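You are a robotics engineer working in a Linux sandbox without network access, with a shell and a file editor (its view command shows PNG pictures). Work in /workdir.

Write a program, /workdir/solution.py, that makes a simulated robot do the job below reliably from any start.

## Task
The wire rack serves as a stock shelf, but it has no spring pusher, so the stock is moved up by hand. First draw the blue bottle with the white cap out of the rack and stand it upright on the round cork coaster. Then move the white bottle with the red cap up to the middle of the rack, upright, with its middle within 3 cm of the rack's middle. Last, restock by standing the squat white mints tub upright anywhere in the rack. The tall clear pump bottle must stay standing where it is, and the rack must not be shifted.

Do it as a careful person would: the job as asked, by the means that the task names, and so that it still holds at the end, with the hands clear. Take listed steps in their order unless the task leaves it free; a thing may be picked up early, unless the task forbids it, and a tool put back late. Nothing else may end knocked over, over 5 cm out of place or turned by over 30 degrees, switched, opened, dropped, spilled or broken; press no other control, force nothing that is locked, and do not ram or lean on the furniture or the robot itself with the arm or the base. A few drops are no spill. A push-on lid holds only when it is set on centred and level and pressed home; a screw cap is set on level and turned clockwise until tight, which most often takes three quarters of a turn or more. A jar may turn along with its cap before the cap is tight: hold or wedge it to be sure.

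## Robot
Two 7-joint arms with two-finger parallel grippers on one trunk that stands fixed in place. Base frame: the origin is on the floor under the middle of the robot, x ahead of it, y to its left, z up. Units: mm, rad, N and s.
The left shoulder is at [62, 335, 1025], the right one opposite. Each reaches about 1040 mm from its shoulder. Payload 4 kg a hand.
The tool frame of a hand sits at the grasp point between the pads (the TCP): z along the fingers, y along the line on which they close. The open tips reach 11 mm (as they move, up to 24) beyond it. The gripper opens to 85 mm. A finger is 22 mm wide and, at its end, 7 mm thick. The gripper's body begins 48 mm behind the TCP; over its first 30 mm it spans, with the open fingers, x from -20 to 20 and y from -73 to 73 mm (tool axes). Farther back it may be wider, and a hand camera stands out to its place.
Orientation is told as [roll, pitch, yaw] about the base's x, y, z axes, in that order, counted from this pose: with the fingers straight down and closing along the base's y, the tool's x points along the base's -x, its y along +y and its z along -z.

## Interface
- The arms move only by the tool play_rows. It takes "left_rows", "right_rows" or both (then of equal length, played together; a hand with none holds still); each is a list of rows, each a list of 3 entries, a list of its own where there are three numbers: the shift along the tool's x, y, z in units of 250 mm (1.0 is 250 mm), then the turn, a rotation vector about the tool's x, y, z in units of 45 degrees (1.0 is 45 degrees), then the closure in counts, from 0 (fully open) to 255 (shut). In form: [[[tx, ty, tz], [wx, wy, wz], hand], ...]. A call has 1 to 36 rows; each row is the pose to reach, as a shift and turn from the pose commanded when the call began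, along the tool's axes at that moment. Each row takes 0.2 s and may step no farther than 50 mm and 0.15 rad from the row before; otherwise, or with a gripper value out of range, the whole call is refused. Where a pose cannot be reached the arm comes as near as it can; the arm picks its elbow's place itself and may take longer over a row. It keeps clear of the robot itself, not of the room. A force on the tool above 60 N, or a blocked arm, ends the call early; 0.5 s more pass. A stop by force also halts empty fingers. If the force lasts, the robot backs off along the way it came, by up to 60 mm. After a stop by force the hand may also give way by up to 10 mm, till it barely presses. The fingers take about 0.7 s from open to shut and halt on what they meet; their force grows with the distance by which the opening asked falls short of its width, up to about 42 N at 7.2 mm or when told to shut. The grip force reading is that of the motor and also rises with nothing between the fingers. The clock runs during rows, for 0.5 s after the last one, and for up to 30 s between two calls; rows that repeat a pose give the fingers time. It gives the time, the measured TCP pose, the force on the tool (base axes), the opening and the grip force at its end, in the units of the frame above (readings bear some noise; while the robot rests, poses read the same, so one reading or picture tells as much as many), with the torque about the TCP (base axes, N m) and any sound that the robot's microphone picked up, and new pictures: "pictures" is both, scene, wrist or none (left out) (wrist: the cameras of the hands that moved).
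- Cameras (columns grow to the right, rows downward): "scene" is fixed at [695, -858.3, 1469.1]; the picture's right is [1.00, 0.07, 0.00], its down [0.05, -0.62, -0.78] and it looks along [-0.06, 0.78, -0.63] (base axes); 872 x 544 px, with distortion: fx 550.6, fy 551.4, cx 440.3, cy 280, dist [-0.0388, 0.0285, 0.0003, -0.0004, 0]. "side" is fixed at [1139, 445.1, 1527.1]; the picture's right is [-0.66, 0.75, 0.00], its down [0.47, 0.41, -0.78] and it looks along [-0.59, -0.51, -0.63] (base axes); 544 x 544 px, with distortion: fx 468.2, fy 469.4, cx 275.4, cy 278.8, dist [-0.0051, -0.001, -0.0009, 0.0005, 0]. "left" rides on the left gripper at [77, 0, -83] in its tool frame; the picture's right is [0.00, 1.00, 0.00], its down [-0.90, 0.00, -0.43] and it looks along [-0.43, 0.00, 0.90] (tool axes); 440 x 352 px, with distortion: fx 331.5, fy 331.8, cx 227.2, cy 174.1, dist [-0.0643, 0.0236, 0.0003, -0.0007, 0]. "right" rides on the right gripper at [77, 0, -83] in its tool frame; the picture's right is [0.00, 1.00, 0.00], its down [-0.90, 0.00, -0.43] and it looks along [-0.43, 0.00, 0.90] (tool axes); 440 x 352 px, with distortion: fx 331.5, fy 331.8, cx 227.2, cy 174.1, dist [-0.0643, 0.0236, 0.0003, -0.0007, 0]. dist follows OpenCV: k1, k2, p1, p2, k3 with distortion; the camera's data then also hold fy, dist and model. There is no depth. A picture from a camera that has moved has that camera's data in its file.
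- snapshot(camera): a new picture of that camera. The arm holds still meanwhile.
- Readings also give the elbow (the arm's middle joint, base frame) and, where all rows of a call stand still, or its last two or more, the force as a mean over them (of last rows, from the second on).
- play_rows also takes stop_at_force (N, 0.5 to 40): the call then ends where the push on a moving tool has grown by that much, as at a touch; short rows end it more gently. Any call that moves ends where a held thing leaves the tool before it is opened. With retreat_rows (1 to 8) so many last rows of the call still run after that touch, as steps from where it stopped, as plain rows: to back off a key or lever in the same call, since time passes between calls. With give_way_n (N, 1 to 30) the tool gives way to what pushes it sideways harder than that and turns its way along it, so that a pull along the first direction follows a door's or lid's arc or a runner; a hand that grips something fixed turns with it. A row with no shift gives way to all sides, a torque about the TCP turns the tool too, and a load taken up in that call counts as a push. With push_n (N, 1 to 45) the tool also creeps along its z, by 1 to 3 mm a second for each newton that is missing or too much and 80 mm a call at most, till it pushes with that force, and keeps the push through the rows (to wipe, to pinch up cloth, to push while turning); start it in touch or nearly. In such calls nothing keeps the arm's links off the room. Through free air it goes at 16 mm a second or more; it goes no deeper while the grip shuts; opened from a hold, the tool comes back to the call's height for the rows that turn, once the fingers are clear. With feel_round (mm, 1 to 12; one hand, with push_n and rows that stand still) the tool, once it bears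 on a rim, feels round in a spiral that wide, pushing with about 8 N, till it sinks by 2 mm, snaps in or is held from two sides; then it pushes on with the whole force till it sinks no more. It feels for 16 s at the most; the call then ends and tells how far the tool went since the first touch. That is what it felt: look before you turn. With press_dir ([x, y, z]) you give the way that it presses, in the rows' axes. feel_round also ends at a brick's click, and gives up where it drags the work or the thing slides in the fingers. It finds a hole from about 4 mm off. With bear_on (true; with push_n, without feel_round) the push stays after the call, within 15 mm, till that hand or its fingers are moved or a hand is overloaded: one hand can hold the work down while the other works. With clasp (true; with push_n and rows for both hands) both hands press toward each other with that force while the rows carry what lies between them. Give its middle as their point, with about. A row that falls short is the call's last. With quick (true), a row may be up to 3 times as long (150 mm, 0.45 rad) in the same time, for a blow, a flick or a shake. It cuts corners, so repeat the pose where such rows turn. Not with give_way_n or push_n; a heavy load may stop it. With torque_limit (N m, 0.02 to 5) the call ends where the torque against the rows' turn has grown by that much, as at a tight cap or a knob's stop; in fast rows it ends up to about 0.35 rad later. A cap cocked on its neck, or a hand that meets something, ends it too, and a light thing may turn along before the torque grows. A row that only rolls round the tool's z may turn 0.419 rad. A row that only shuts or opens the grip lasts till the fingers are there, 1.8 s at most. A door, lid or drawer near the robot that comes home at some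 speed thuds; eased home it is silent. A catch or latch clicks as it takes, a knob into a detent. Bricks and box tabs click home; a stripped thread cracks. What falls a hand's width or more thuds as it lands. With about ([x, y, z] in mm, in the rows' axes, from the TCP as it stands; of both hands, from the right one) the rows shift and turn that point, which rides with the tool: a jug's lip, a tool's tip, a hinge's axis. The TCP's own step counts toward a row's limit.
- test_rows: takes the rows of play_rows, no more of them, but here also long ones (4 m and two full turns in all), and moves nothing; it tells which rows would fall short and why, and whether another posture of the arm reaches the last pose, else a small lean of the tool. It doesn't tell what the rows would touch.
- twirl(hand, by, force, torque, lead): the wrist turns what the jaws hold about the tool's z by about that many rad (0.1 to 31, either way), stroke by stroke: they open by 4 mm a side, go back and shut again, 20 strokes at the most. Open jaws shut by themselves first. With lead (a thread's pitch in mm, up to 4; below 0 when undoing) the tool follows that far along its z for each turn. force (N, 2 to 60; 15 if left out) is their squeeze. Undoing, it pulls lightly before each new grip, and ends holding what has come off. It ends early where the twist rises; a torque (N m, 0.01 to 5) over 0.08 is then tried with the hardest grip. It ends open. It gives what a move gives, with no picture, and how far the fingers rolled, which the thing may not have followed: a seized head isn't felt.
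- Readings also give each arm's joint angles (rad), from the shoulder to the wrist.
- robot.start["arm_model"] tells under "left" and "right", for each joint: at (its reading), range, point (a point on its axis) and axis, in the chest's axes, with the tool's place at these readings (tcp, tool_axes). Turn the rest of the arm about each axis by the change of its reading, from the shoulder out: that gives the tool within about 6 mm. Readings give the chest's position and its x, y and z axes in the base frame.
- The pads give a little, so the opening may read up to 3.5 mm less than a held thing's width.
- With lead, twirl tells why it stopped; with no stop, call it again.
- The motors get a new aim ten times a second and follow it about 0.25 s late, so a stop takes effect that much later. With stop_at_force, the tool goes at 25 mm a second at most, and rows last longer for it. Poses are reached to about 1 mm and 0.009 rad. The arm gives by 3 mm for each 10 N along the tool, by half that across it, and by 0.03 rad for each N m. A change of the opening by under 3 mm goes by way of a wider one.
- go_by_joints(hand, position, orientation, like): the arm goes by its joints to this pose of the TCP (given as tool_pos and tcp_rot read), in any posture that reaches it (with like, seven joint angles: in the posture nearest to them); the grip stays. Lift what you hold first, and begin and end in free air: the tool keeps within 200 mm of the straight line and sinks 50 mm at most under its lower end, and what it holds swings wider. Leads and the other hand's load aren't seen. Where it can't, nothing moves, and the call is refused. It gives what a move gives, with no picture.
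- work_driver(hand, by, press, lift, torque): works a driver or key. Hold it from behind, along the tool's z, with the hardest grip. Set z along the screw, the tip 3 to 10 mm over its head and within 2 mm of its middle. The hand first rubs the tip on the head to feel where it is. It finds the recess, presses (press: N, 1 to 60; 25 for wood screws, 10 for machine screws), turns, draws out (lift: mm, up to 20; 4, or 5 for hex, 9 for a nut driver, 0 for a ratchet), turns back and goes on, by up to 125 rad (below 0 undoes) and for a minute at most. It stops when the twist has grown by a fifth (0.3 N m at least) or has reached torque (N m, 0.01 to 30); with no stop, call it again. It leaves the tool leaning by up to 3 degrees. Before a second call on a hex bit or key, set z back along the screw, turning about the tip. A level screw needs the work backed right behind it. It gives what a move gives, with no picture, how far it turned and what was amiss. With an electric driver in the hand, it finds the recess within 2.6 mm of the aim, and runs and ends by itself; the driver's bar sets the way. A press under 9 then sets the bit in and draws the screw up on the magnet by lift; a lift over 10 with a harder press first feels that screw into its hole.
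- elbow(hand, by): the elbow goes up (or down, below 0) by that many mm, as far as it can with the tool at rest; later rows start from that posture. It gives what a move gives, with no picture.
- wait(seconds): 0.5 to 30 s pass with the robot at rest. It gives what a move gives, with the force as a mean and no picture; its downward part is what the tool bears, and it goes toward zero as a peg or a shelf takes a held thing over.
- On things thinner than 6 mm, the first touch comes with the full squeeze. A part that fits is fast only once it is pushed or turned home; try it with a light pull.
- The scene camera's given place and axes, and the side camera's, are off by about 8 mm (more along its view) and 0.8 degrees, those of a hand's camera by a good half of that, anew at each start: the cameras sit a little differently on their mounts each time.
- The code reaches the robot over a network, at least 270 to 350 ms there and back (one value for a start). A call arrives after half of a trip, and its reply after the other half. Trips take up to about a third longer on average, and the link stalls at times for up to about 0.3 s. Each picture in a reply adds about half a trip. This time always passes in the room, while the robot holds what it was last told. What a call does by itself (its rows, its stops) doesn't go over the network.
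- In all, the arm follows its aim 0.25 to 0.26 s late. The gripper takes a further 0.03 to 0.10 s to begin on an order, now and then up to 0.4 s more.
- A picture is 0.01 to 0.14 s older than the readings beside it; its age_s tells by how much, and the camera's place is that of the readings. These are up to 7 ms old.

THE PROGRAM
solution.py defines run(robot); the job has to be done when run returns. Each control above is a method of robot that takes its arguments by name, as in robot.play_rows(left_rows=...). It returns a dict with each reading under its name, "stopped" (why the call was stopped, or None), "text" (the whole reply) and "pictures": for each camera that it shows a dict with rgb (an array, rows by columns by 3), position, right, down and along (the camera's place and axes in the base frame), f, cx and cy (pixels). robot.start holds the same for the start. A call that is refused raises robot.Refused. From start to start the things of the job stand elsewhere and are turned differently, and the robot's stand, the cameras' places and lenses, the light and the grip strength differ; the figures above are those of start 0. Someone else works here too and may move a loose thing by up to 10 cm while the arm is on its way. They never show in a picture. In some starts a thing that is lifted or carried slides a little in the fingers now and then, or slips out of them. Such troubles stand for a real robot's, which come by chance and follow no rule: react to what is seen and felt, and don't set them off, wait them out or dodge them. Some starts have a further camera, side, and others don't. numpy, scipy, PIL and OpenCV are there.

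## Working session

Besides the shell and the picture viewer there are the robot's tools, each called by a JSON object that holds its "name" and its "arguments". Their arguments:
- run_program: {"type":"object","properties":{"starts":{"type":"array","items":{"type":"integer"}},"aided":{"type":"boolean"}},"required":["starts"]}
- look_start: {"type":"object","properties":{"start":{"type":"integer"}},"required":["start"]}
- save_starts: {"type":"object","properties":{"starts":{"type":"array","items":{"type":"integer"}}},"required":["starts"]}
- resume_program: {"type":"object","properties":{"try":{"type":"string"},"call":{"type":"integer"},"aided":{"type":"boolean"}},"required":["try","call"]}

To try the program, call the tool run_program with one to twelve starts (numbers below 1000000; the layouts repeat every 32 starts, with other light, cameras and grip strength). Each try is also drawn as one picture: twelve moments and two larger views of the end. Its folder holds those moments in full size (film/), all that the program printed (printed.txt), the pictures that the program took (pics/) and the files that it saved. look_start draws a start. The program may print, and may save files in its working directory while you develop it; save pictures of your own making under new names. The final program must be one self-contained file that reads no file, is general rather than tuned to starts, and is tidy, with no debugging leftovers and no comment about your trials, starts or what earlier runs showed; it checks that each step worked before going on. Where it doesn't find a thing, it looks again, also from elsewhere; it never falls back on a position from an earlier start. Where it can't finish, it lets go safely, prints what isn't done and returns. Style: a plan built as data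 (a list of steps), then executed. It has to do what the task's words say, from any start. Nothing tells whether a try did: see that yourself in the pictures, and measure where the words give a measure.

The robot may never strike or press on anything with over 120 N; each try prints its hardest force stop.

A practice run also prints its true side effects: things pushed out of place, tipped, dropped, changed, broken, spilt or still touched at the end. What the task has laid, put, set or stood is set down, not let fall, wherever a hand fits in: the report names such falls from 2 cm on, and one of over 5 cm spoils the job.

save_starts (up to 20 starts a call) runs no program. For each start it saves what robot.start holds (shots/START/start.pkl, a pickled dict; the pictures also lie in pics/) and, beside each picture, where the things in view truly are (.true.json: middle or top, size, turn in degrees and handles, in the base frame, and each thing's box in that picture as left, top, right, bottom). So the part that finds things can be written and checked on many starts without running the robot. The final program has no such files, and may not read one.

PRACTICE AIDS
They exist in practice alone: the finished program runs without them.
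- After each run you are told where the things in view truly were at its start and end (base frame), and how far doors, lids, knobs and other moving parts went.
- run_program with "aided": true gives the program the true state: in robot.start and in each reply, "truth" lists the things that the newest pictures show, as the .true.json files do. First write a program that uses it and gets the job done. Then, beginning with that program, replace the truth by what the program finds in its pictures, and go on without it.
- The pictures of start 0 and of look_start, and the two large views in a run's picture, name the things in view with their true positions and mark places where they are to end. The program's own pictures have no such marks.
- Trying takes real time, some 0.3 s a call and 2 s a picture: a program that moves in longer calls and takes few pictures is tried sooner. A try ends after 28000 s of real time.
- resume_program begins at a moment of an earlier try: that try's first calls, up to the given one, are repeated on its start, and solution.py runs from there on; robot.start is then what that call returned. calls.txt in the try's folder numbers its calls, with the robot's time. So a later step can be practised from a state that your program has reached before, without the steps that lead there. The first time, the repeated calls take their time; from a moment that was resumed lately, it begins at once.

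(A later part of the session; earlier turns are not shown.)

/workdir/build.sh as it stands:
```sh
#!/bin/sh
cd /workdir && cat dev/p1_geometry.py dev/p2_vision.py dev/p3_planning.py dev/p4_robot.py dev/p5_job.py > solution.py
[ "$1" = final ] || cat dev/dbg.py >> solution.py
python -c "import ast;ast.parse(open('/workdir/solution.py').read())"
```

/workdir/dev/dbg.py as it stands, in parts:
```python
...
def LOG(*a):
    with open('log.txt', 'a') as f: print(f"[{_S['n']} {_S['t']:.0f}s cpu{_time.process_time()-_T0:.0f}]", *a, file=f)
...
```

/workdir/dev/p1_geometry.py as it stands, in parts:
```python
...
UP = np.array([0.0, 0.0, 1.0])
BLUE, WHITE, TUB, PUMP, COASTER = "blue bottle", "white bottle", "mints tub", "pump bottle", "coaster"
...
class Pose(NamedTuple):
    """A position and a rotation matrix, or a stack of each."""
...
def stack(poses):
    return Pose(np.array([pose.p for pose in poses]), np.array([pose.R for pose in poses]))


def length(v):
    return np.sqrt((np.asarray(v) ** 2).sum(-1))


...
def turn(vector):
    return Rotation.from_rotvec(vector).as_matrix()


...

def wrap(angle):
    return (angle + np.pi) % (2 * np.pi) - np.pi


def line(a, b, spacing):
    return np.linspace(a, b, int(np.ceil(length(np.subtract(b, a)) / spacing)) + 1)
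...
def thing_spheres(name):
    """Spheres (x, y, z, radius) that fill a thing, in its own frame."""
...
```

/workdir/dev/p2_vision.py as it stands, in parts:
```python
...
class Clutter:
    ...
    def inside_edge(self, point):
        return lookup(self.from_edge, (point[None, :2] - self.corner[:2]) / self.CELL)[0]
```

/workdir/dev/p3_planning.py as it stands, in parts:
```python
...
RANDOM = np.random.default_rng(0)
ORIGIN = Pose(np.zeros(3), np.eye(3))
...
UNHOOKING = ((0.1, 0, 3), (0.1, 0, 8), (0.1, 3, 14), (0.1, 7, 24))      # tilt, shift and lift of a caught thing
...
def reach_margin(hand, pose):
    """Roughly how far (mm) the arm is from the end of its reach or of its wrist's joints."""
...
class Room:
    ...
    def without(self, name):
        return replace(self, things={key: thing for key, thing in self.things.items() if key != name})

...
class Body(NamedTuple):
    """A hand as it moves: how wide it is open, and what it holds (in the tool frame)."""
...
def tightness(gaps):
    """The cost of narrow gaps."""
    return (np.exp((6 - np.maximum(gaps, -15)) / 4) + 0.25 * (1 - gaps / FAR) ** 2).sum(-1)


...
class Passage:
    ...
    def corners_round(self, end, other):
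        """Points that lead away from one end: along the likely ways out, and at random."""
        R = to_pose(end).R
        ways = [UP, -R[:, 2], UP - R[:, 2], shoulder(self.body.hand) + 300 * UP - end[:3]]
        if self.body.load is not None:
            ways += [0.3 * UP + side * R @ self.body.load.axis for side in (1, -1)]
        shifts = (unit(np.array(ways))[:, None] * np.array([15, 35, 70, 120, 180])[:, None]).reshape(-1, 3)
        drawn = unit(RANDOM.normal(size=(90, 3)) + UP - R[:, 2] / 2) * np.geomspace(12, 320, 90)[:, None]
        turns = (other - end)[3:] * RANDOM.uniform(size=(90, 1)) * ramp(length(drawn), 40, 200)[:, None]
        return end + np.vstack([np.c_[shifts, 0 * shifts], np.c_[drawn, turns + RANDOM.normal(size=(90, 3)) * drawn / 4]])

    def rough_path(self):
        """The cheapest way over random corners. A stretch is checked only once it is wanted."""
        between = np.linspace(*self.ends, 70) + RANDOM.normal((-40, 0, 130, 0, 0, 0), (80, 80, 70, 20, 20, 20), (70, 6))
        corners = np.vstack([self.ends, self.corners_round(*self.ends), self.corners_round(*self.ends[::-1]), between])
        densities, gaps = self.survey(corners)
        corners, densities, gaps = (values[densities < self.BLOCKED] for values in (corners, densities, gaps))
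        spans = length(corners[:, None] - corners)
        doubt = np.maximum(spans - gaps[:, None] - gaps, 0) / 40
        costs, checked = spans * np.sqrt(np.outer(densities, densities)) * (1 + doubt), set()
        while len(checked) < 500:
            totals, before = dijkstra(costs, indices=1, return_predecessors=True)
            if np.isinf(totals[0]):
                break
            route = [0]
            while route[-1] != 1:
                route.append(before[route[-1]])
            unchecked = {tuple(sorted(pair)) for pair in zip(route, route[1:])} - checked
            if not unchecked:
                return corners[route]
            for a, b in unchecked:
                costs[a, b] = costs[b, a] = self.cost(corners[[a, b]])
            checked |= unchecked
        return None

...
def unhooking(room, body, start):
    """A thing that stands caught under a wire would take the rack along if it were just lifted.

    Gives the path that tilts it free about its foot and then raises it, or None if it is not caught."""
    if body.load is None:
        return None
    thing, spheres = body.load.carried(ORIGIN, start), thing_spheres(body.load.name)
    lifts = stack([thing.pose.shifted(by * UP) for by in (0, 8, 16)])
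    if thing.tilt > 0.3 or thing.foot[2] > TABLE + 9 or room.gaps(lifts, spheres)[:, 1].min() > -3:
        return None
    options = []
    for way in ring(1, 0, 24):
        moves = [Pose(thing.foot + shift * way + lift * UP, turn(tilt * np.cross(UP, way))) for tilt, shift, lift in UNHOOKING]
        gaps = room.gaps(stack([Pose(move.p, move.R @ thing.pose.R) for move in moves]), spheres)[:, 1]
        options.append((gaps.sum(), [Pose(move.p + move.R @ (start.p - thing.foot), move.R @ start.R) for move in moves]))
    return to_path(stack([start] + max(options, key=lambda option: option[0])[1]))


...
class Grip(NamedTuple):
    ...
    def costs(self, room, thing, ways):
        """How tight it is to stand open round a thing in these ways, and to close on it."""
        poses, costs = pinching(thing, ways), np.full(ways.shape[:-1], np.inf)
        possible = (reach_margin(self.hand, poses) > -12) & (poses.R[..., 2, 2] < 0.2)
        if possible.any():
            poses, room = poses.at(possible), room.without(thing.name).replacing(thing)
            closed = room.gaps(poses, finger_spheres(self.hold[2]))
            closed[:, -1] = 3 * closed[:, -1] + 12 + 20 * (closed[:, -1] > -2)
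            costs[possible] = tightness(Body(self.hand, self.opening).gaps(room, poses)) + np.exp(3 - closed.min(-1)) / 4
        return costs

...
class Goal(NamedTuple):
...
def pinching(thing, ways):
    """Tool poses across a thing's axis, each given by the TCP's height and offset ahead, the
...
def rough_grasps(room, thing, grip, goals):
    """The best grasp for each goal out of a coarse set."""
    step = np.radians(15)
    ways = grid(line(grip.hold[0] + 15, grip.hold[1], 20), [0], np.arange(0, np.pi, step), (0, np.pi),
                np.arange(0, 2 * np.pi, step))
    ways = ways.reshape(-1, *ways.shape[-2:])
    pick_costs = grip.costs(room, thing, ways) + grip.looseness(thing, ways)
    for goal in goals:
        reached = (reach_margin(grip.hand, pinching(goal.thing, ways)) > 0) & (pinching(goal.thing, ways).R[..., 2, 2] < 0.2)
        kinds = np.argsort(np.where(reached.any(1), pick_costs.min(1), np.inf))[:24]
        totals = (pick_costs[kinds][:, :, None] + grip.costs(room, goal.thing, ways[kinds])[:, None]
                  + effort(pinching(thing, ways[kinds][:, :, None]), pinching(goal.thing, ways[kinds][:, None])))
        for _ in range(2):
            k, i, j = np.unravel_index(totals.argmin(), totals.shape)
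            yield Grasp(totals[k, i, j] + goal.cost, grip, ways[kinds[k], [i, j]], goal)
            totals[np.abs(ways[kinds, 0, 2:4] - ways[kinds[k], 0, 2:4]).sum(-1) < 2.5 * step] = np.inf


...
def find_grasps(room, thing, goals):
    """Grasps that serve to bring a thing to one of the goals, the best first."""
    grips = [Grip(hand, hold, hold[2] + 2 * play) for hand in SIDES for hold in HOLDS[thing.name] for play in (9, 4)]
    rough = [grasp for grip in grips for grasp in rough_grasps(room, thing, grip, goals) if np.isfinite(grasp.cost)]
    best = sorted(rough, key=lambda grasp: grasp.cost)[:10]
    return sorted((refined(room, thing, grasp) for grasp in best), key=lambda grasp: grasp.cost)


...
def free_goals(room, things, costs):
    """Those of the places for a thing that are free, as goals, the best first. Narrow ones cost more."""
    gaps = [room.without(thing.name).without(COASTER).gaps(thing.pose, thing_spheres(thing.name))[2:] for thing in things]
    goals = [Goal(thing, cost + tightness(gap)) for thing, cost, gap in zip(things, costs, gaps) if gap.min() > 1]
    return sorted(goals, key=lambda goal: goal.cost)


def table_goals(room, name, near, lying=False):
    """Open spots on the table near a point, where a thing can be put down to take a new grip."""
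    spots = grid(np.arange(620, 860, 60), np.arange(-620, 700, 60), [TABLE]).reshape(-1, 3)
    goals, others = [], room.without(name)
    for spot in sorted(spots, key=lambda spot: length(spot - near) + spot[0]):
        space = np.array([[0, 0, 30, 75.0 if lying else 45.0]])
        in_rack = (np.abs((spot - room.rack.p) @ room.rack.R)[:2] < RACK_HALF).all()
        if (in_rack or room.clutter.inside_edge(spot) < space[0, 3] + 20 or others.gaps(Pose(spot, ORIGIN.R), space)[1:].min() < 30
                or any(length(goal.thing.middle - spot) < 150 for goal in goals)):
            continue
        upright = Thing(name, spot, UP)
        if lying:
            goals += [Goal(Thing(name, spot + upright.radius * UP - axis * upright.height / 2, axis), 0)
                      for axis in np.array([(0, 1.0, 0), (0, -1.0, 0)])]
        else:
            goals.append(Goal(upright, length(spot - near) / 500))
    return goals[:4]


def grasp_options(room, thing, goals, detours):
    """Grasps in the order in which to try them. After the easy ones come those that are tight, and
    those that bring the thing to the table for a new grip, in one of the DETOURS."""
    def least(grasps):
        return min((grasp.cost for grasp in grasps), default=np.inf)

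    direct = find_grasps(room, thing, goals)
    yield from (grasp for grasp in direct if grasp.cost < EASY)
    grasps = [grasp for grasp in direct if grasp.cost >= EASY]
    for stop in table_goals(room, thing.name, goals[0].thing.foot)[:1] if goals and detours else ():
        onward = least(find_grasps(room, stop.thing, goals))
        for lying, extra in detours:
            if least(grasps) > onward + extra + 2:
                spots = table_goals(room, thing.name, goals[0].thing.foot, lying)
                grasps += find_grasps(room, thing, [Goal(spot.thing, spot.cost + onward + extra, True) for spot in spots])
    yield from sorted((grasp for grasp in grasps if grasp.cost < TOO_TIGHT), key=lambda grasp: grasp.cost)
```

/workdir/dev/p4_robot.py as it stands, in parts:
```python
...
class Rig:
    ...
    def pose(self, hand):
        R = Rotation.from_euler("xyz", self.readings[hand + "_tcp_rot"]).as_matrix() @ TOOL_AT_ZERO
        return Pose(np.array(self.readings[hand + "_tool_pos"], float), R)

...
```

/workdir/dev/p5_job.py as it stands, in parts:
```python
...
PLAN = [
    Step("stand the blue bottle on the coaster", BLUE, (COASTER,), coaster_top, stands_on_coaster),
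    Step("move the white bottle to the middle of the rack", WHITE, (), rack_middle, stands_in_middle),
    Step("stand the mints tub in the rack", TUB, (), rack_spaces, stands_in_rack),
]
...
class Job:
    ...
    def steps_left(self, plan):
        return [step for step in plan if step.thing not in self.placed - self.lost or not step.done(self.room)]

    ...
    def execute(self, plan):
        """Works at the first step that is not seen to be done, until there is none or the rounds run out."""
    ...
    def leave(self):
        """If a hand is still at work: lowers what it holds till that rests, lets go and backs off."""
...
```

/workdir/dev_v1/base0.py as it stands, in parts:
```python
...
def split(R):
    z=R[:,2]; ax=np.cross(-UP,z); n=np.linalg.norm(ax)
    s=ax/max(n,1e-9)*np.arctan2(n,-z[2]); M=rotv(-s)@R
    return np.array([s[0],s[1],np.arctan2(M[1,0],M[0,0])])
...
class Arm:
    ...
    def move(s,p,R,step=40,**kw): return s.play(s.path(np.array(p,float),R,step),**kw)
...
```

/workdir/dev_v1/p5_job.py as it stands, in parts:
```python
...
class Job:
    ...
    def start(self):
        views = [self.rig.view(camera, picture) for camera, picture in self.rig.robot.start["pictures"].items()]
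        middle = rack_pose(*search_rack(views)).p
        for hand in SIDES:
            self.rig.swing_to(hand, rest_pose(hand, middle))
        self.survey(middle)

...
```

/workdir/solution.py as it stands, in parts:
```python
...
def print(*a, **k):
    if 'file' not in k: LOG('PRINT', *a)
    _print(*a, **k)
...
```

```bash
cd /workdir && cat dev/p4_robot.py dev/p5_job.py
```

```text
# ---------------------------------------------------------------- the robot's controls

TOOL_AT_ZERO = np.diag([-1.0, 1, -1])           # the tool's axes at zero roll, pitch and yaw
ELBOW_UP = [-0.7, 0.4, 0.0, 1.5, -1.0, 1.4, 1.8]  # joint angles of either arm at rest
LOW_ELBOW = 1080
MAX_ROWS = 36
NARROW = 12                                     # through narrower gaps the hand feels its way
BUMP, TOUCH = 5, 3                              # N


class Trouble(Exception):
    """Something has not gone as planned."""


class Stopped(Trouble):
    """A move has ended early."""


def timed(path, gaps_at):
    """A path as one point for each row, slow at its ends, bends and narrows, and which rows are narrow."""
    points = respaced(path, 3)
    gone, ways = distances_along(points), unit(np.gradient(points, axis=0))
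    gaps = ndimage.minimum_filter1d(gaps_at(points), 7, mode="nearest")
    bends = length(ways - ndimage.uniform_filter1d(ways, 7, axis=0, mode="nearest"))
    steps = np.clip(np.min([1.2 * gaps - 4, 20 / (length(ways[:, 3:]) + 1e-6), 4 / (bends + 1e-6)], axis=0), 4, 42)
    steps[[0, -1]] = 4
    steps = (steps + np.abs(gone[:, None] - gone)).min(1)
    clock = np.r_[0, np.cumsum(np.diff(gone) / steps[1:])]
    ticks = line(0, clock[-1] + 1e-6, 1)[1:]
    narrow = np.pad(np.interp(ticks, clock, gaps) < NARROW, 2)
    return interpolated(points, clock, ticks), ndimage.binary_closing(narrow, iterations=2)[2:-2]


def cut_short(path, by):
    """A path without its last so many mm."""
    gone = distances_along(path)
    return interpolated(path, gone, np.r_[gone[gone < gone[-1] - by], max(gone[-1] - by, 0)])


class Rig:
    """The arms and the cameras, in terms of poses and views."""

    def __init__(self, robot):
        self.robot, self.readings = robot, dict(robot.start)
        self.aims = {hand: self.pose(hand) for hand in SIDES}       # the poses last commanded
        self.closures = dict.fromkeys(SIDES, 0)
        self.fixed_cameras = [camera for camera in robot.start["pictures"] if camera not in SIDES]
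        self.errors = {camera: np.zeros(6) for camera in (*self.fixed_cameras, *SIDES)}

    def call(self, control, **arguments):
        try:
            reply = control(**arguments)
        except self.robot.Refused as refusal:
            raise Trouble(f"a call was refused: {refusal}") from refusal
        self.readings.update(reply)
        return reply

    def pose(self, hand):
        R = Rotation.from_euler("xyz", self.readings[hand + "_tcp_rot"]).as_matrix() @ TOOL_AT_ZERO
        return Pose(np.array(self.readings[hand + "_tool_pos"], float), R)

    def opening(self, hand):
        return float(np.clip(self.readings[hand + "_opening"], 0, FULL_OPENING))

    def view(self, camera, picture=None):
        picture = picture or self.call(self.robot.snapshot, camera=camera)["pictures"][camera]
        spheres = []
        for hand in SIDES:
            pose, elbow, own = self.pose(hand), self.readings[hand + "_elbow"], hand_spheres(round(self.opening(hand)))
            links = np.vstack([line(shoulder(hand), elbow, 30), line(elbow, wrist(pose), 30)])
            spheres += [np.c_[pose.to_base(own[:, :3]), own[:, 3]], np.c_[links, np.full(len(links), 50)]]
        return View(camera, picture, self.errors, np.vstack(spheres))

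    def rows(self, hand, points):
        aim, poses = self.aims[hand], to_pose(points)
        shifts = (poses.p - aim.p) @ aim.R / 250
        turns = Rotation.from_matrix(aim.R.T @ poses.R).as_rotvec() / (np.pi / 4)
        return {hand + "_rows": [[shift, by, self.closures[hand]] for shift, by in zip(shifts.tolist(), turns.tolist())]}

    def reaches(self, hand, path):
        """Whether the arm, from its present posture, can follow a path."""
        gone = distances_along(path)
        points = interpolated(path, gone, np.linspace(0, gone[-1], MAX_ROWS))
        return f"{hand} hand would fall short" not in self.call(self.robot.test_rows, **self.rows(hand, points))["text"]

    def play(self, hand, points, **options):
        """Plays one row for each point. Gives the reason if that was stopped."""
        for first in range(0, len(points), MAX_ROWS):
            part = points[first:first + MAX_ROWS]
            reply = self.call(self.robot.play_rows, **self.rows(hand, part), pictures="none", **options)
            measured = to_path(self.pose(hand))
            arrived = not reply["stopped"] and length(measured - part[-1]) < 9
            self.aims[hand] = to_pose(part[-1] + 0.25 * (measured - part[-1]) if arrived else measured)
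            if not arrived:
                return reply["stopped"] or "the arm fell short"
        return None

    def follow(self, hand, path, gaps_at=lambda points: np.full(len(points), FAR)):
        """Goes along a path from the present pose. Gives the reason if that was stopped."""
        points, narrow = timed(np.vstack([to_path(self.aims[hand]), path]), gaps_at)
        for part in np.split(np.arange(len(points)), np.flatnonzero(np.diff(narrow)) + 1):
            if not narrow[part[0]] and self.readings[hand + "_elbow"][2] < LOW_ELBOW:
                self.call(self.robot.elbow, hand=hand, by=200)
            stopped = self.play(hand, points[part], **({"stop_at_force": BUMP} if narrow[part[0]] else {}))
            if stopped:
                return stopped
        return None

    def set_opening(self, hand, opening):
        self.closures[hand] = int(np.clip(3 * (FULL_OPENING - opening), 0, SHUT))
        self.play(hand, np.tile(to_path(self.aims[hand]), (2, 1)))

    def swing_to(self, hand, pose):
        """Goes through free air by the joints, into a posture with the elbow up; failing that, straight."""
        angles = Rotation.from_matrix(pose.R @ TOOL_AT_ZERO).as_euler("xyz").tolist()
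        try:
            self.call(self.robot.go_by_joints, hand=hand, position=pose.p.tolist(), orientation=angles, like=ELBOW_UP)
            self.aims[hand] = self.pose(hand)
        except Trouble:
            self.follow(hand, to_path(pose))


# ---------------------------------------------------------------- the job

STANDOFF = 70                                   # the hand stops so far short of its goal, to look
ROUNDS = 14                                     # how often a thing is taken up in all, at the most

# Views for a hand camera: the point looked at (ahead of and outward from the rack's middle), the
# turn away from the shoulder's direction, the tilt from straight down, and the distance.
SURVEY = (((-40, 380), 0, 0.4, 470), ((0, 0), 0.8, 0.7, 450), ((0, 0), 0, 0.3, 420))
WIDER_SURVEY = (((0, 600), 0, 0.6, 560), ((150, 250), 0, 0.7, 560), ((0, 0), -0.35, 0.55, 450),
                ((-120, 150), 0.3, 0.2, 450))


class Step(NamedTuple):
    task: str
    thing: str
    needs: tuple                                # other things that it depends on
    goals: Callable                             # room -> the places where the thing may be stood
    done: Callable                              # room -> whether it stands where it should


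def in_rack_frame(room, point):
    return (point - room.rack.p) @ room.rack.R


def rack_goals(room, name, spots):
    feet = room.rack.to_base(np.array([spot[:3] for spot in spots], float))
    return free_goals(room, [Thing(name, foot, UP) for foot in feet], [spot[3] for spot in spots])


def coaster_top(room):
    return free_goals(room, [Thing(BLUE, room.things[COASTER].point(6), UP)], [0])


def rack_middle(room):
    spots = [(x, y, RAIL_TOP, abs(x) / 3 + (y / 16) ** 2) for x in (0, 4, -4) for y in (0, 11, -11, 21, -21)]
    return rack_goals(room, WHITE, spots)[:3]


def rack_spaces(room):
    on_rails = [(0, side * y, RAIL_TOP, 0) for side in (1, -1) for y in (82, 96)]
    in_gaps = [(x, y, 0, 12) for x in (-55, 55) for y in (-75, 75)]
    return rack_goals(room, TUB, on_rails + in_gaps)[:6]


def stands_on_coaster(room):
    bottle = room.things[BLUE]
    return bottle.tilt < 0.12 and length(bottle.foot - room.things[COASTER].point(6)) < 22


def stands_in_middle(room):
    bottle = room.things[WHITE]
    return bottle.tilt < 0.12 and length(in_rack_frame(room, bottle.middle)[:2]) < 26


def stands_in_rack(room):
    tub = room.things[TUB]
    return tub.tilt < 0.14 and (np.abs(in_rack_frame(room, tub.foot)) < (100, 118, RAIL_TOP + 6)).all()


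PLAN = [
    Step("stand the blue bottle on the coaster", BLUE, (COASTER,), coaster_top, stands_on_coaster),
    Step("move the white bottle to the middle of the rack", WHITE, (), rack_middle, stands_in_middle),
    Step("stand the mints tub in the rack", TUB, (), rack_spaces, stands_in_rack),
]


def rest_pose(hand, target):
    """Out of the way, with the hand's camera toward a point."""
    p = np.array([540.0, 420 * SIDES[hand], 1190])
    return Pose(p, leaning(np.clip(heading(target - p), -0.7, 0.7), 1.05))


def view_pose(hand, middle, offset, turned, tilt, distance):
    target = middle + (offset[0], offset[1] * SIDES[hand], 30)
    azimuth = heading(target - shoulder(hand)) - SIDES[hand] * turned
    R = leaning(azimuth, tilt + CAMERA_PITCH)
    return Pose(target - distance * leaning(azimuth, tilt)[:, 2] - R @ HAND_CAMERA, R)


def stands_as(thing, goal):
    offset = thing.foot - goal.foot
    return length(offset[:2]) < 5.5 and abs(offset[2]) < 6 and angle_between(thing.axis, goal.axis) < 0.09


class Job:
    def __init__(self, robot):
        self.rig, self.room = Rig(robot), None
        self.hand = None                        # the hand that is at work
        self.grip = self.load = None            # how it grips, and what it holds (in the tool frame)
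        self.source = None                      # where that thing came from
        self.lost = set()                       # things that are not where they were last seen
        self.placed = set()                     # things that the hand has set down
        self.regrips = Counter()

    # -------- looking

    def survey(self):
        """Looks at the table from several sides, and from further ones if something is missing."""
        if self.room is None:
            views = [self.rig.view(camera, picture) for camera, picture in self.rig.robot.start["pictures"].items()]
            middle, known = rack_pose(*search_rack(views)).p, {}
        else:
            middle, known = self.room.rack.p, self.room.things
        for hand in SIDES:
            self.rig.swing_to(hand, rest_pose(hand, middle))
        views = [self.rig.view(camera) for camera in self.rig.fixed_cameras]
        for spots in (SURVEY, WIDER_SURVEY):
            for hand in SIDES:
                for spot in spots:
                    self.rig.follow(hand, to_path(view_pose(hand, middle, *spot)))
                    views.append(self.rig.view(hand))
                self.rig.follow(hand, to_path(rest_pose(hand, middle)))
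            place, share = fit_rack(views, search_rack(views), calibrate=True)
            rack = rack_pose(*place)
            middle = rack.p
            if share > RACK_SHARE:
                things, self.lost = track_things(views, known)
                seen = [thing for name, thing in things.items() if name not in self.lost]
                self.room = Room(rack, things, Clutter(views, rack, seen), self.rig.aims)
                if not self.lost:
                    return
        if self.room is None:
            raise Trouble("the rack is not to be seen")

    def look(self):
        """Checks on the rack and on every thing with all cameras, from where they are."""
        views = [self.rig.view(camera) for camera in (*self.rig.fixed_cameras, *SIDES)]
        self.check_hold()
        things, rack, held = dict(self.room.things), self.room.rack, self.load and self.load.name
        place, share = fit_rack(views, np.r_[rack.p[:2], heading(rack.R[:, 0])])
        if share < RACK_SHARE:
            place, share = fit_rack(views, search_rack(views))
        if share > RACK_SHARE:
            rack = rack_pose(*place)
        if held:
            hand = self.rig.pose(self.hand)
            things[held] = locate_held(views, self.load.carried(ORIGIN, hand), hand, others_than(things, held))
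            self.load = things[held].carried(hand, ORIGIN)
        things, self.lost = track_things(views, things, held, nearby=True)
        self.room = replace(self.room, rack=rack, things=things)

    def expect(self, *names):
        for name in self.lost.intersection(names):
            raise Trouble(f"the {name} is not to be seen")

    def check_hold(self):
        if self.load is not None and self.rig.opening(self.hand) < 22:
            name, self.load = self.load.name, None
            self.room, self.regrips[name] = self.room.without(name), 0
            raise Trouble(f"the {name} has slipped out of the fingers")

    # -------- moving

    def body(self):
        return Body(self.hand, self.rig.opening(self.hand), self.load)

    def path_to(self, pose):
        path = find_path(self.room, self.body(), self.rig.aims[self.hand], pose)
        if path is None:
            raise Trouble("there is no free way")
        return path

    def travel(self, path):
        def gaps_at(points):
            return self.body().gaps(self.room, to_pose(points))[:, :-1].min(-1)

        stopped = self.rig.follow(self.hand, path[1:], gaps_at)
        self.check_hold()
        if stopped and length(to_path(self.rig.pose(self.hand)) - path[-1]) > 7:
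            raise Stopped(stopped)

    def feel_down(self, depth):
        """Lowers the hand slowly. Tells whether that ends in a touch."""
        here = self.rig.aims[self.hand]
        stopped = self.rig.play(self.hand, line(to_path(here), to_path(here.shifted(-depth * UP)), 1.5),
                                stop_at_force=TOUCH)
        self.check_hold()
        return stopped is not None

    def clear_hand(self):
        """Puts what is held down on the table or back in its place, and takes the hand out of the way."""
        if self.hand is None:
            return
        self.look()
        if self.load is not None:
            name, here = self.load.name, self.rig.aims[self.hand]
            spots = [spot for lying in (False, True) for spot in table_goals(self.room, name, here.p, lying)]
            self.put(lambda room: [Goal(self.source, 3), *spots], here)
        pose = rest_pose(self.hand, self.room.rack.p)
        self.travel(self.path_to(pose))
        self.rig.set_opening(self.hand, FULL_OPENING)
        self.rig.swing_to(self.hand, pose)
        self.hand = None

    # -------- taking a thing and putting it down

    def choose(self, step):
        """A grasp that the arm can carry out, and its way there. It may lead to a spot on the table."""
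        room, thing = self.room, self.room.things[step.thing]
        detours = DETOURS[:max(2 - self.regrips[step.thing], 0)]
        for grasp in grasp_options(room, thing, step.goals(room), detours):
            hand = grasp.grip.hand
            pick, place = pinching(thing, grasp.ways[0]), pinching(grasp.goal.thing, grasp.ways[1])
            loaded = Body(hand, grasp.grip.hold[2], thing.carried(pick, ORIGIN))
            there = find_path(room, Body(hand, grasp.grip.opening), self.rig.aims[hand], pick)
            onward = None if there is None else find_path(room, loaded, pick, place.shifted(HOVER * UP))
            if onward is not None and self.rig.reaches(hand, np.vstack([there, onward, to_path(place)])):
                return grasp, there
        self.lost.add(step.thing)
        raise Trouble(f"there is no way to move the {step.thing} as things are seen to stand")

    def approach(self, step):
        """Goes up to a step's thing until a look from close by bears out the plan. Gives the grasp."""
        for _ in range(3):
            self.expect(step.thing, *step.needs)
            planned = self.room.things[step.thing]
            grasp, path = self.choose(step)
            if self.hand not in (None, grasp.grip.hand):
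                break
            self.hand, self.grip = grasp.grip.hand, grasp.grip
            self.rig.set_opening(self.hand, self.grip.opening)
            if distances_along(path)[-1] > STANDOFF + 15:
                self.travel(cut_short(path, STANDOFF))
            self.look()
            if step.thing not in self.lost and self.room.things[step.thing].gap_to(planned) < 8:
                return grasp
        raise Trouble(f"the {step.thing} is not where it was")

    def take(self, name, grasp):
        """Closes the fingers on a thing, and checks by their opening that they hold it as meant."""
        self.source = self.room.things[name]
        self.travel(self.path_to(pinching(self.source, grasp.ways[0])))
        self.placed.discard(name)
        self.rig.set_opening(self.hand, 0)
        width, felt = self.grip.hold[2], self.rig.opening(self.hand)
        if not width - 6 < felt < width + 4.5:
            self.rig.set_opening(self.hand, self.grip.opening)
            raise Trouble(f"the fingers have missed the {name}")
        if name == TUB and (felt > LID_WIDTH) != (width > LID_WIDTH):
            self.rig.set_opening(self.hand, self.grip.opening)
            self.room, self.regrips[name] = self.room.replacing(self.source.reversed()), 0
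            raise Trouble(f"the {name} is the other way round")
        self.load = self.source.carried(self.rig.pose(self.hand), ORIGIN)

    def put(self, goals, near, needs=()):
        """Stands the thing in the hand on one of the goals. Lets go once it is felt and seen to be there."""
        name = self.load.name
        for _ in range(6):
            cost, near = find_place(self.room, self.body()._replace(opening=self.grip.opening), goals(self.room), near)
            if cost > TOO_TIGHT:
                raise Trouble(f"there is no room for the {name}")
            path, touched = self.path_to(near.shifted(HOVER * UP)), False
            with suppress(Stopped):
                if length(path[-1] - path[0]) > STANDOFF + 25:
                    self.travel(cut_short(path, STANDOFF - HOVER))
                else:
                    self.travel(path)
                    touched = self.feel_down(HOVER + 7)
            self.look()
            self.expect(*needs)
            if touched and any(stands_as(self.room.things[name], goal.thing) for goal in goals(self.room)):
                self.load = None
                self.rig.set_opening(self.hand, self.grip.opening)
                self.placed.add(name)
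                return
            if touched:
                self.travel(np.array([to_path(self.rig.aims[self.hand].shifted(by * UP)) for by in (0, HOVER)]))
        raise Trouble(f"the {name} could not be set down")

    def work_at(self, step):
        """Brings the step's thing to its goal, or to a spot from which it can be taken better."""
        grasp = self.approach(step)
        self.take(step.thing, grasp)
        place = pinching(grasp.goal.thing, grasp.ways[1])
        if grasp.goal.regrip:
            self.regrips[step.thing] += 1
            self.put(lambda room: [grasp.goal], place)
        else:
            self.put(step.goals, place, step.needs)

    # -------- the whole job

    def steps_left(self, plan):
        return [step for step in plan if step.thing not in self.placed - self.lost or not step.done(self.room)]

    def take_stock(self):
        if self.hand is not None:
            self.clear_hand()
            self.look()
        if self.room is None or self.lost:
            self.survey()

    def execute(self, plan):
        """Works at the first step that is not seen to be done, until there is none or the rounds run out."""
        for rounds_left in range(ROUNDS, -1, -1):
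            try:
                self.take_stock()
                left = self.steps_left(plan)
                if not left or not rounds_left:
                    return
                self.work_at(left[0])
            except Trouble as trouble:
                print(f"Trouble: {trouble}")

    def leave(self):
        """If a hand is still at work: lowers what it holds till that rests, lets go and backs off."""
        if self.hand is None:
            return
        with suppress(Trouble):
            if self.load is not None:
                self.feel_down(self.rig.aims[self.hand].p[2] - TABLE)
        with suppress(Trouble):
            self.rig.set_opening(self.hand, self.grip.opening)
            here = self.rig.aims[self.hand]
            back = here.shifted(30 * UP - 120 * here.R[:, 2])
            self.rig.play(self.hand, line(to_path(here), to_path(back), 5), stop_at_force=BUMP)


def run(robot):
    job = Job(robot)
    try:
        job.execute(PLAN)
    finally:
        job.leave()
        for step in job.steps_left(PLAN):
            print(f"Not done: {step.task}")
```

```bash
cd /workdir && cat dev/dbg.py && cat brief.sh show.sh lg.sh && ls runs | tail -20 && ./lg.sh 017 224 "white" 60 200
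```

```text
# ===== development only =====
import time as _time, pickle as _pickle, traceback as _tb, functools as _ft
np.set_printoptions(linewidth=220, suppress=True, precision=1)
_T0 = _time.process_time(); _S = {'truth': {}, 't': 0, 'n': 0, 'looks': [], 'states': []}
_NAMES = {BLUE: ('hand lotion bottle', 57.5), WHITE: ('lens cleaner bottle', 57.5), PUMP: ('hand gel bottle', 80), TUB: ('mints tub', 26), COASTER: ('coaster', 3)}
def LOG(*a):
    with open('log.txt', 'a') as f: print(f"[{_S['n']} {_S['t']:.0f}s cpu{_time.process_time()-_T0:.0f}]", *a, file=f)
_print = print
def print(*a, **k):
    if 'file' not in k: LOG('PRINT', *a)
    _print(*a, **k)
class _Spy:
    def __init__(s, r): s._r = r; s.start = r.start; s.Refused = r.Refused
    def __getattr__(s, name):
        def call(**kw):
            r = getattr(s._r, name)(**kw); _S['n'] += 1; _S['t'] = r.get('time_s', _S['t'])
            for t in r.get('truth') or []:
                if 'centre' in t: _S['truth'][t['name']] = (t, _S['n'])
            if name in ('play_rows', 'go_by_joints', 'elbow'):
                h = kw.get('hand') or ('left' if 'left_rows' in kw else 'right')
                LOG('  ', name[:4], h[0], len(kw.get(h + '_rows', [])), kw.get('stop_at_force', ''), r[h + '_tool_pos'], 'F', r[h + '_ft_force'], 'op', r[h + '_opening'], 'elb', np.round(r[h + '_elbow']).astype(int), 'q', np.array(r[h + '_joint angles']), ('STOP ' + r['stopped'][:150]) if r['stopped'] else '', r.get('sound', r.get('sounds', '')))
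            if name == 'test_rows': LOG('   test', r['text'][:300].replace('\n', ' '))
            return r
        return call
def _things(job):
    out = []
    for n, t in job.room.things.items():
        tr = _S['truth'].get(_NAMES[n][0]); e = ''
        if tr and _S['n'] - tr[1] < 40: e = f" err{t.point(_NAMES[n][1]) - tr[0]['centre']}/{np.degrees(t.tilt) - tr[0].get('tilt', 0):.0f}"
        out.append(f"{n[:4]}{np.round(t.foot - [0, 0, TABLE]).astype(int)}t{np.degrees(t.tilt):.0f}{e}")
    return ' '.join(out) + f' lost={job.lost or ""}'
def _wrap(cls, name, after):
    f = getattr(cls, name) if cls else globals()[name]
    def g(*a, **k):
        t = _time.process_time(); r = f(*a, **k); after(r, _time.process_time() - t, *a, **k); return r
    setattr(cls, name, g) if cls else globals().__setitem__(name, g)
_S['shares'] = []
_wrap(None, 'fit_thing', lambda r, dt, views, start, others, *a, **k: (not a or k.get('freedoms') == 3) and k.get('freedoms') != 2 and _S['shares'].append(f"{start.name[:2].upper() if k else start.name[:2]}{r[1] if r[1] is None else round(float(r[1]), 2)}/{r[0].gap_to(start):.1f}"))
_lh = locate_held
def locate_held(views, expected, hand, others):
    k = len(_S['shares']); r = _lh(views, expected, hand, others); _S['shares'][k + 2:] = [f'H{r.gap_to(expected):.1f}']; return r
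def _looked(r, dt, job, *a):
    LOG('LOOK', f'{dt:.1f}s', ' '.join(_S['shares']), '|', _things(job)); _S['shares'].clear()
    _S['states'].append((_S['n'], tuple(job.room.rack), {n: (t.foot, t.axis, t.spout) for n, t in job.room.things.items()}, job.load and job.load.name, job.hand))
_wrap(Job, 'look', _looked); _wrap(Job, 'survey', _looked)
_wrap(None, 'best_fit', lambda r, dt, *a: LOG('  found', r[0] and (r[0].name, r[0].foot), round(float(r[1]), 2), f'{dt:.1f}s'))
_wrap(None, 'fit_rack', lambda r, dt, *a, **k: _S['shares'].append(f'R{r[0][:2]}{np.degrees(r[0][2]):.1f}/{r[1]:.2f}') if not k else LOG('  rack', r[0][:2], np.degrees(r[0][2]).round(1), round(r[1], 2)))
def _g(g): return f"{g.grip.hand[0]} c{g.cost:.1f} h{g.ways[0,0]:.0f}{g.ways[0,1]:+.0f} play{(g.grip.opening-g.grip.hold[2])/2} lean{np.degrees(g.ways[0,2]):.0f}{'^' if g.ways[0,3]==0 else 'v'} spin{np.degrees(wrap(g.ways[:,4]))} goal{g.goal.thing.foot}{'R' if g.goal.regrip else ''}"
_wrap(None, 'find_grasps', lambda r, dt, *a: LOG('  grasps', [round(g.cost, 1) for g in r][:5] and np.array([g.cost for g in r]), f'{dt:.1f}s'))
_wrap(Job, 'choose', lambda r, dt, job, step: LOG('CHOSE', step.thing, _g(r[0]), f'{dt:.1f}s'))
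def _path(r, dt, room, body, a, b):
    LOG('  path', 'NONE' if r is None else f"L{distances_along(r)[-1]:.0f} c{Passage(room, body, a, b, -9).cost(r):.0f} top{r[:, 2].max():.0f} min{body.gaps(room, to_pose(respaced(r, 4))).min():.1f}", f'{dt:.1f}s ends', body.gaps(room, a).min().round(1), body.gaps(room, b).min().round(1))
    if r is None: _pickle.dump((room.rack, {n: (t.foot, t.axis, t.spout) for n, t in room.things.items()}, room.clutter.field, tuple(body[:2]), body.load and (body.load.name, body.load.foot, body.load.axis), tuple(a), tuple(b)) and ((tuple(room.rack), {n: (t.foot, t.axis, t.spout) for n, t in room.things.items()}, tuple(body[:2]), body.load and (body.load.name, body.load.foot, body.load.axis), tuple(a), tuple(b))), open(f"nopath{_S['n']}.pkl", 'wb'))
_wrap(None, 'find_path', _path)
_wrap(None, 'find_place', lambda r, dt, *a: LOG('  place', round(r[0], 1), r[1] and r[1].p))
def _viewed(r, dt, rig, camera, picture=None):
    _S['looks'].append((_S['n'], camera, {k: (cv2.imencode('.png', v)[1] if k == 'rgb' else v) for k, v in r.picture.items()}, {k: v for k, v in rig.readings.items() if k.startswith(('left_', 'right_'))}, {c: e.copy() for c, e in rig.errors.items()}, {k: v[0] for k, v in _S['truth'].items()}))
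_wrap(Rig, 'view', _viewed)
_run = run
def run(robot):
    try: _run(_Spy(robot))
    except Exception: LOG(_tb.format_exc()); raise
    finally: _pickle.dump(_S['looks'], open('looks.pkl', 'wb')); _pickle.dump(_S['states'], open('states.pkl', 'wb')); LOG('END')
#!/bin/sh
for d in runs/$1_start*; do echo "== $d"; grep -E "CHOSE|PRINT|Error|END|NONE|fall short|STOP|lost=\{" $d/log.txt | grep -v " 3 \[.*as was asked" | sed 's/ elb .*STOP/ STOP/; s/LOOK\(.*\)|.*lost/LOOK\1 lost/' | cut -c1-${2:-200} | head -${3:-14}; done
#!/bin/sh
# show.sh run start [width]: the log without plain moves
grep -v "^\[[^]]*\]    \(play\|go_b\).*\]  *$" runs/$1_start$2/log.txt | cut -c1-${3:-220}
#!/bin/sh
# lg.sh run start from-pattern lines [width]
sed -n "/$3/,\$p" runs/$1_start$2/log.txt | sed 's/ elb .*\] *STOP.*row \([0-9]*\).*/ STOP \1/; s/ elb .*//; s/: the force on.*//; s/ s cpu[0-9]*//; s/ cpu[0-9]*//' | cut -c1-${5:-200} | head -$4
014_start133
014_start135
014_start140
014_start141
015_start142
015_start149
015_start161
015_start164
015_start165
015_start167
016_start193
016_start199
016_start205
016_start223
017_start209
017_start210
017_start220
017_start224
017_start225
017_start236
[18 58s]   found ('white bottle', array([ 893.6, -243.8,  768.3])) 0.56 1.8s
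[18 58s]   found ('pump bottle', array([ 828.1, -233.7,  769.8])) 0.64 7.3s
[18 58s]   found ('mints tub', array([ 720.3, -450.7,  768.2])) 0.92 6.6s
[18 58s]   found ('coaster', array([631.9, 227.2, 768. ])) 0.6 0.2s
[18 58s] LOOK 47.4s bl0.72/0.0 wh0.71/0.2 pu0.64/0.1 mi0.92/0.0 co0.6/0.0 | blue[ 702 -214    0]t0 err[ 0.4 -0.   0.5]/0 whit[ 894 -244    0]t4 err[ 0.3 -1.1 -1.3]/-0 pump[ 828 -234    0]t0 err[ 0.7 -
[18 58s]   grasps [1.7 1.8 2.2 2.2 2.7 2.7 2.7 2.8 4.2 4.2] 10.7s
[18 58s]   path L449 c618 top1190 min8.8 4.1s ends 60.0 9.0
[18 58s]   path L571 c998 top1053 min-0.6 6.3s ends -0.6 13.5
[19 58s]    test every row is in reach
[19 58s] CHOSE blue bottle r c1.7 h125-1 play9.0 lean43^ spin[3.8 3.9] goal[631.9 227.1 774. ] 22.4s
[20 90s]    play r 2  [540.9, -419.9, 1190.5] F [-0.2, 0.3, 0.0] op 51.5
[21 93s]    play r 13  [659.9, -221.2, 947.3] F [0.3, 0.2, -0.9] op 52.5
[25 93s] LOOK 3.1s R[ 767.1 -155.7]-1.3/0.74 bl0.8/1.0 wh0.82/1.9 pu0.7/2.3 mi0.88/5.9 co0.64/0.9 | blue[ 702 -214    0]t0 err[ 0.4 -0.   0.5]/0 whit[ 894 -244    0]t4 err[ 0.3 -1.1 -1.3]/-0 pump[ 828
[25 93s]   path L71 c227 top947 min8.8 0.9s ends 31.1 9.0
[26 100s]    play r 1  [663.5, -220.3, 939.6] F [0.6, -0.9, -0.2] op 52.5
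[27 103s]    play r 9 5 [701.3, -213.6, 892.9] F [-0.1, 0.2, 0.0] op 52.5
[28 105s]    play r 2  [700.9, -213.2, 892.9] F [0.0, 0.0, -0.6] op 34.0
[28 105s]   place 0.0 [630.4 228.  898.9]
[28 105s]   path L564 c972 top1048 min-0.3 7.0s ends -0.3 13.5
[29 114s]    play r 5 5 [701.8, -212.1, 914.1] F [0.0, -0.1, 0.9] op 34.0
[30 118s]    play r 15  [633.7, 192.1, 953.5] F [0.4, 0.8, -1.1] op 34.0
[34 118s] LOOK 5.1s R[ 767.1 -155.7]-1.3/0.74 BL0.55/1.0 bl0.57/1.8 H1.0 wh0.81/1.9 pu0.66/2.7 mi0.93/5.5 co0.6/1.1 | blue[634 193  61]t1 err[0.  0.7 0.1]/1 whit[ 894 -244    0]t4 err[ 0.3 -1.1 -1.3]/
[34 118s]   place 0.0 [631.1 227.3 898.9]
[34 118s]   path L55 c86 top954 min13.5 0.7s ends 54.5 13.5
[35 128s]    play r 5  [631.0, 227.1, 912.5] F [0.0, -0.8, -0.5] op 34.0
[36 131s]    play r 15 3 [630.7, 227.1, 899.1] F [-0.8, -0.5, 0.9] op 34.0 STOP 14
[40 131s] LOOK 4.2s R[ 767.1 -155.7]-1.3/0.76 BL0.57/0.7 bl0.59/1.5 H0.7 wh0.81/1.9 pu0.68/2.3 mi0.93/5.4 co0.59/1.6 | blue[631 227   5]t0 err[ 0.3 -0.1 -0. ]/0 whit[ 894 -244    0]t4 err[ 0.3 -1.1 -1
[41 139s]    play r 2  [630.7, 227.1, 899.1] F [0.3, 0.3, 0.9] op 52.1
[45 139s] LOOK 6.4s R[ 767.1 -155.7]-1.3/0.76 bl0.5/0.9 wh0.81/1.7 pu0.67/2.2 mi0.94/5.9 co0.56/1.4 | blue[631 227   5]t0 err[ 0.3 -0.1 -0. ]/0 whit[ 894 -244    0]t4 err[ 0.3 -1.1 -1.3]/-0 pump[ 828 
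[45 139s]   path L781 c947 top1190 min8.5 4.6s ends 8.5 60.0
[46 154s]    play r 7 5 [594.3, 224.2, 929.5] F [-0.3, -0.7, 0.4] op 52.1
[47 159s]    play r 21  [537.1, -419.7, 1191.3] F [0.9, -0.3, 0.0] op 52.1
[48 161s]    play r 2  [537.1, -419.8, 1191.1] F [0.3, -0.7, 0.3] op 85.0
[49 165s]    go_b r 0  [540.0, -419.6, 1190.1] F [-0.4, 0.0, -1.0] op 85.0
[53 165s] LOOK 7.7s R[ 767.3 -155.5]-1.3/0.77 bl0.78/0.7 wh0.78/2.2 pu0.65/2.6 mi0.89/0.9 co0.57/1.1 | blue[631 227   5]t0 err[ 0.3 -0.1 -0. ]/0 whit[ 894 -244    0]t4 err[ 0.3 -1.1 -1.3]/-0 pump[ 828
[53 165s]   grasps [10.3 11.3 21.2 22.8 23.  26.6 27.  28.9 48.6 68.2] 13.1s
[53 165s]   grasps [1.8 1.9 1.9 2.  2.  2.3 2.3 2.3 2.4 2.4] 9.4s
[53 165s]   grasps [ 27.5  29.2  30.1  30.3  32.7  35.4  53.7  76.6 129.3 998. ] 9.4s
[53 165s]   path L581 c986 top1190 min1.2 2.8s ends 60.0 1.2
[53 165s]   path L537 cinf top1079 min-15.0 14.6s ends -1.5 10.5
[54 165s]    test every row is in reach
[54 165s] CHOSE white bottle r c10.3 h149+3 play9.0 lean23^ spin[-17.5 -55.1] goal[ 767.3 -155.5  778. ] 49.7s
[55 199s]    play r 2  [540.0, -419.7, 1190.0] F [0.1, -0.5, -0.1] op 55.4
[56 204s]    play r 16  [882.7, -252.7, 977.8] F [0.4, 0.3, 0.0] op 55.4
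[60 204s] LOOK 2.3s R[ 767.  -155.7]-1.3/0.75 bl0.74/0.9 wh0.71/0.7 pu0.66/2.2 miNone/0.0 co0.61/1.2 | blue[631 227   5]t0 err[ 0.3 -0.1 -0. ]/0 whit[ 894 -244    0]t4 err[ 0.3 -1.1 -1.3]/-0 pump[ 828
[60 204s]   path L71 c446 top978 min1.2 0.9s ends 34.9 1.2
[61 210s]    play r 3  [892.4, -248.3, 942.7] F [0.5, -0.2, 0.6] op 55.4
[62 212s]    play r 7 5 [886.6, -243.6, 917.4] F [0.8, 0.7, 0.5] op 55.4
[63 214s]    play r 2  [886.6, -243.7, 917.7] F [0.6, 0.2, 0.1] op 36.4
[63 214s]   place 0.2 [ 767.5 -158.1  927.5]
[63 214s]   path L560 cinf top1080 min-15.0 1.9s ends -1.8 13.5
[64 224s]    play r 36 5 [856.0, -281.9, 1021.2] F [1.0, -0.3, -0.8] op 36.4
[65 226s]    play r 3 5 [858.2, -284.8, 1030.3] F [-0.6, -0.9, 0.3] op 36.4
[66 227s]    play r 13  [859.4, -285.5, 1031.9] F [-0.3, -0.6, 0.6] op 0.0 STOP 2
[66 227s] PRINT Trouble: the white bottle has slipped out of the fingers
[70 227s] LOOK 1.1s R[ 766.9 -155.8]-1.4/0.75 bl0.73/0.9 pu0.66/5.2 mi0.89/2.9 co0.62/1.2 | blue[631 227   5]t0 err[ 0.3 -0.1 -0. ]/0 pump[ 825 -231    0]t0 err[ 0.6 -0.7  0. ]/0 mint[ 720 -450    0]t
[70 227s]   path L470 c475 top1190 min34.4 0.3s ends 34.4 60.0
[71 234s]    play r 17  [540.3, -419.0, 1190.4] F [0.7, -0.2, -0.1] op 0.0
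[72 236s]    play r 2  [540.3, -419.1, 1190.5] F [0.4, 1.0, -0.1] op 85.3
[73 238s]    go_b r 0  [539.5, -420.4, 1190.5] F [-0.2, 0.4, 0.2] op 85.3
```

```bash
cd /workdir && awk 'length > 120 {print FILENAME":"FNR": "length}' dev/p[1-5]*.py; cat > tmp/unused.py <<'E'
import ast,sys,re,collections
src=open('/workdir/solution.py').read(); t=ast.parse(src)
names=collections.Counter(re.findall(r'[A-Za-z_]\w*',src))
defs=set()
for n in ast.walk(t):
    if isinstance(n,(ast.FunctionDef,ast.ClassDef)): defs.add(n.name)
    if isinstance(n,ast.Name) and isinstance(n.ctx,ast.Store): defs.add(n.id)
    if isinstance(n,ast.alias): defs.add((n.asname or n.name).split('.')[0])
    if isinstance(n,ast.Attribute) and isinstance(n.ctx,ast.Store): defs.add(n.attr)
    if isinstance(n,ast.arg): defs.add(n.arg)
print('once:',[d for d in defs if names[d]<2])
for f in ast.walk(t):
    if isinstance(f,ast.FunctionDef):
        st={n.id for n in ast.walk(f) if isinstance(n,ast.Name) and isinstance(n.ctx,ast.Store)}|{a.arg for a in f.args.args}
        ld={n.id for n in ast.walk(f) if isinstance(n,ast.Name) and isinstance(n.ctx,ast.Load)}
        u=st-ld-{'_','self'}
        if u: print(f.name,u)
E
./build.sh final; python tmp/unused.py; wc solution.py
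```

```text
dev/p3_planning.py:164: 122
dev/p3_planning.py:231: 127
dev/p3_planning.py:233: 122
dev/p3_planning.py:266: 121
dev/p3_planning.py:315: 125
dev/p3_planning.py:360: 122
dev/p3_planning.py:372: 131
dev/p3_planning.py:398: 122
dev/p4_robot.py:80: 121
once: ['wrap']
 1584  9174 76273 solution.py
```

```bash
cd /workdir && cp -r dev dev_v2 && python - <<'E'
import re
def sub(path, old, new):
    s=open(path).read(); assert s.count(old)==1,(path,old,s.count(old)); open(path,'w').write(s.replace(old,new))
P1,P2,P3,P4,P5=['dev/'+n for n in('p1_geometry.py','p2_vision.py','p3_planning.py','p4_robot.py','p5_job.py')]
sub(P1,'''def wrap(angle):
    return (angle + np.pi) % (2 * np.pi) - np.pi


''','')
sub('dev/dbg.py','def LOG(*a):','def wrap(angle): return (angle + np.pi) % (2 * np.pi) - np.pi\ndef LOG(*a):')
sub(P3,'''        return end + np.vstack([np.c_[shifts, 0 * shifts], np.c_[drawn, turns + RANDOM.normal(size=(90, 3)) * drawn / 4]])
''','''        turns += RANDOM.normal(size=(90, 3)) * drawn / 4
        return end + np.vstack([np.c_[shifts, 0 * shifts], np.c_[drawn, turns]])
''')
sub(P3,'''        between = np.linspace(*self.ends, 70) + RANDOM.normal((-40, 0, 130, 0, 0, 0), (80, 80, 70, 20, 20, 20), (70, 6))
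''','''        scatter = RANDOM.normal((-40, 0, 130, 0, 0, 0), (80, 80, 70, 20, 20, 20), (70, 6))
        between = np.linspace(*self.ends, 70) + scatter
''')
sub(P3,'''        moves = [Pose(thing.foot + shift * way + lift * UP, turn(tilt * np.cross(UP, way))) for tilt, shift, lift in UNHOOKING]
        gaps = room.gaps(stack([Pose(move.p, move.R @ thing.pose.R) for move in moves]), spheres)[:, 1]
        options.append((gaps.sum(), [Pose(move.p + move.R @ (start.p - thing.foot), move.R @ start.R) for move in moves]))
''','''        moves = [(thing.foot + shift * way + lift * UP, turn(tilt * np.cross(UP, way)))
                 for tilt, shift, lift in UNHOOKING]
        gaps = room.gaps(stack([Pose(foot, R @ thing.pose.R) for foot, R in moves]), spheres)[:, 1]
        options.append((gaps.sum(), [Pose(foot + R @ (start.p - thing.foot), R @ start.R) for foot, R in moves]))
''')
sub(P3,'''            costs[possible] = tightness(Body(self.hand, self.opening).gaps(room, poses)) + np.exp(3 - closed.min(-1)) / 4
''','''            opened = Body(self.hand, self.opening).gaps(room, poses)
            costs[possible] = tightness(opened) + np.exp(3 - closed.min(-1)) / 4
''')
sub(P3,'''        reached = (reach_margin(grip.hand, pinching(goal.thing, ways)) > 0) & (pinching(goal.thing, ways).R[..., 2, 2] < 0.2)
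''','''        places = pinching(goal.thing, ways)
        reached = (reach_margin(grip.hand, places) > 0) & (places.R[..., 2, 2] < 0.2)
''')
sub(P3,'''    gaps = [room.without(thing.name).without(COASTER).gaps(thing.pose, thing_spheres(thing.name))[2:] for thing in things]
''','''    room = room.without(COASTER)
    gaps = [room.without(thing.name).gaps(thing.pose, thing_spheres(thing.name))[2:] for thing in things]
''')
sub(P3,'''        if (in_rack or room.clutter.inside_edge(spot) < space[0, 3] + 20 or others.gaps(Pose(spot, ORIGIN.R), space)[1:].min() < 30
                or any(length(goal.thing.middle - spot) < 150 for goal in goals)):
            continue
''','''        at_edge = room.clutter.inside_edge(spot) < space[0, 3] + 20
        crowded = others.gaps(Pose(spot, ORIGIN.R), space)[1:].min() < 30
        if in_rack or at_edge or crowded or any(length(goal.thing.middle - spot) < 150 for goal in goals):
            continue
''')
sub(P3,'''                grasps += find_grasps(room, thing, [Goal(spot.thing, spot.cost + onward + extra, True) for spot in spots])
''','''                stops = [Goal(spot.thing, spot.cost + onward + extra, regrip=True) for spot in spots]
                grasps += find_grasps(room, thing, stops)
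''')
sub(P4,'''        return {hand + "_rows": [[shift, by, self.closures[hand]] for shift, by in zip(shifts.tolist(), turns.tolist())]}
''','''        return {hand + "_rows": [[*move, self.closures[hand]] for move in zip(shifts.tolist(), turns.tolist())]}
''')
sub(P5,'''    try:
        job.execute(PLAN)
    finally:
        job.leave()
        for step in job.steps_left(PLAN):
            print(f"Not done: {step.task}")
''','''    try:
        job.execute(PLAN)
    except Exception as error:                  # whatever it is, the hand still has to let go safely
        print(f"Giving up: {error!r}")
    job.leave()
    for step in job.steps_left(PLAN):
        print(f"Not done: {step.task}")
''')
# the debug build still logs tracebacks
sub('dev/dbg.py','_run = run\n','''_ex = Job.execute
def _execute(job, plan):
    try: _ex(job, plan)
    except Exception: LOG(_tb.format_exc()); raise
Job.execute = _execute
_run = run
''')
E
./build.sh final; awk 'length > 120 {print FILENAME":"FNR": "length}' solution.py; python tmp/unused.py; ./build.sh
```

```text
once: []
```

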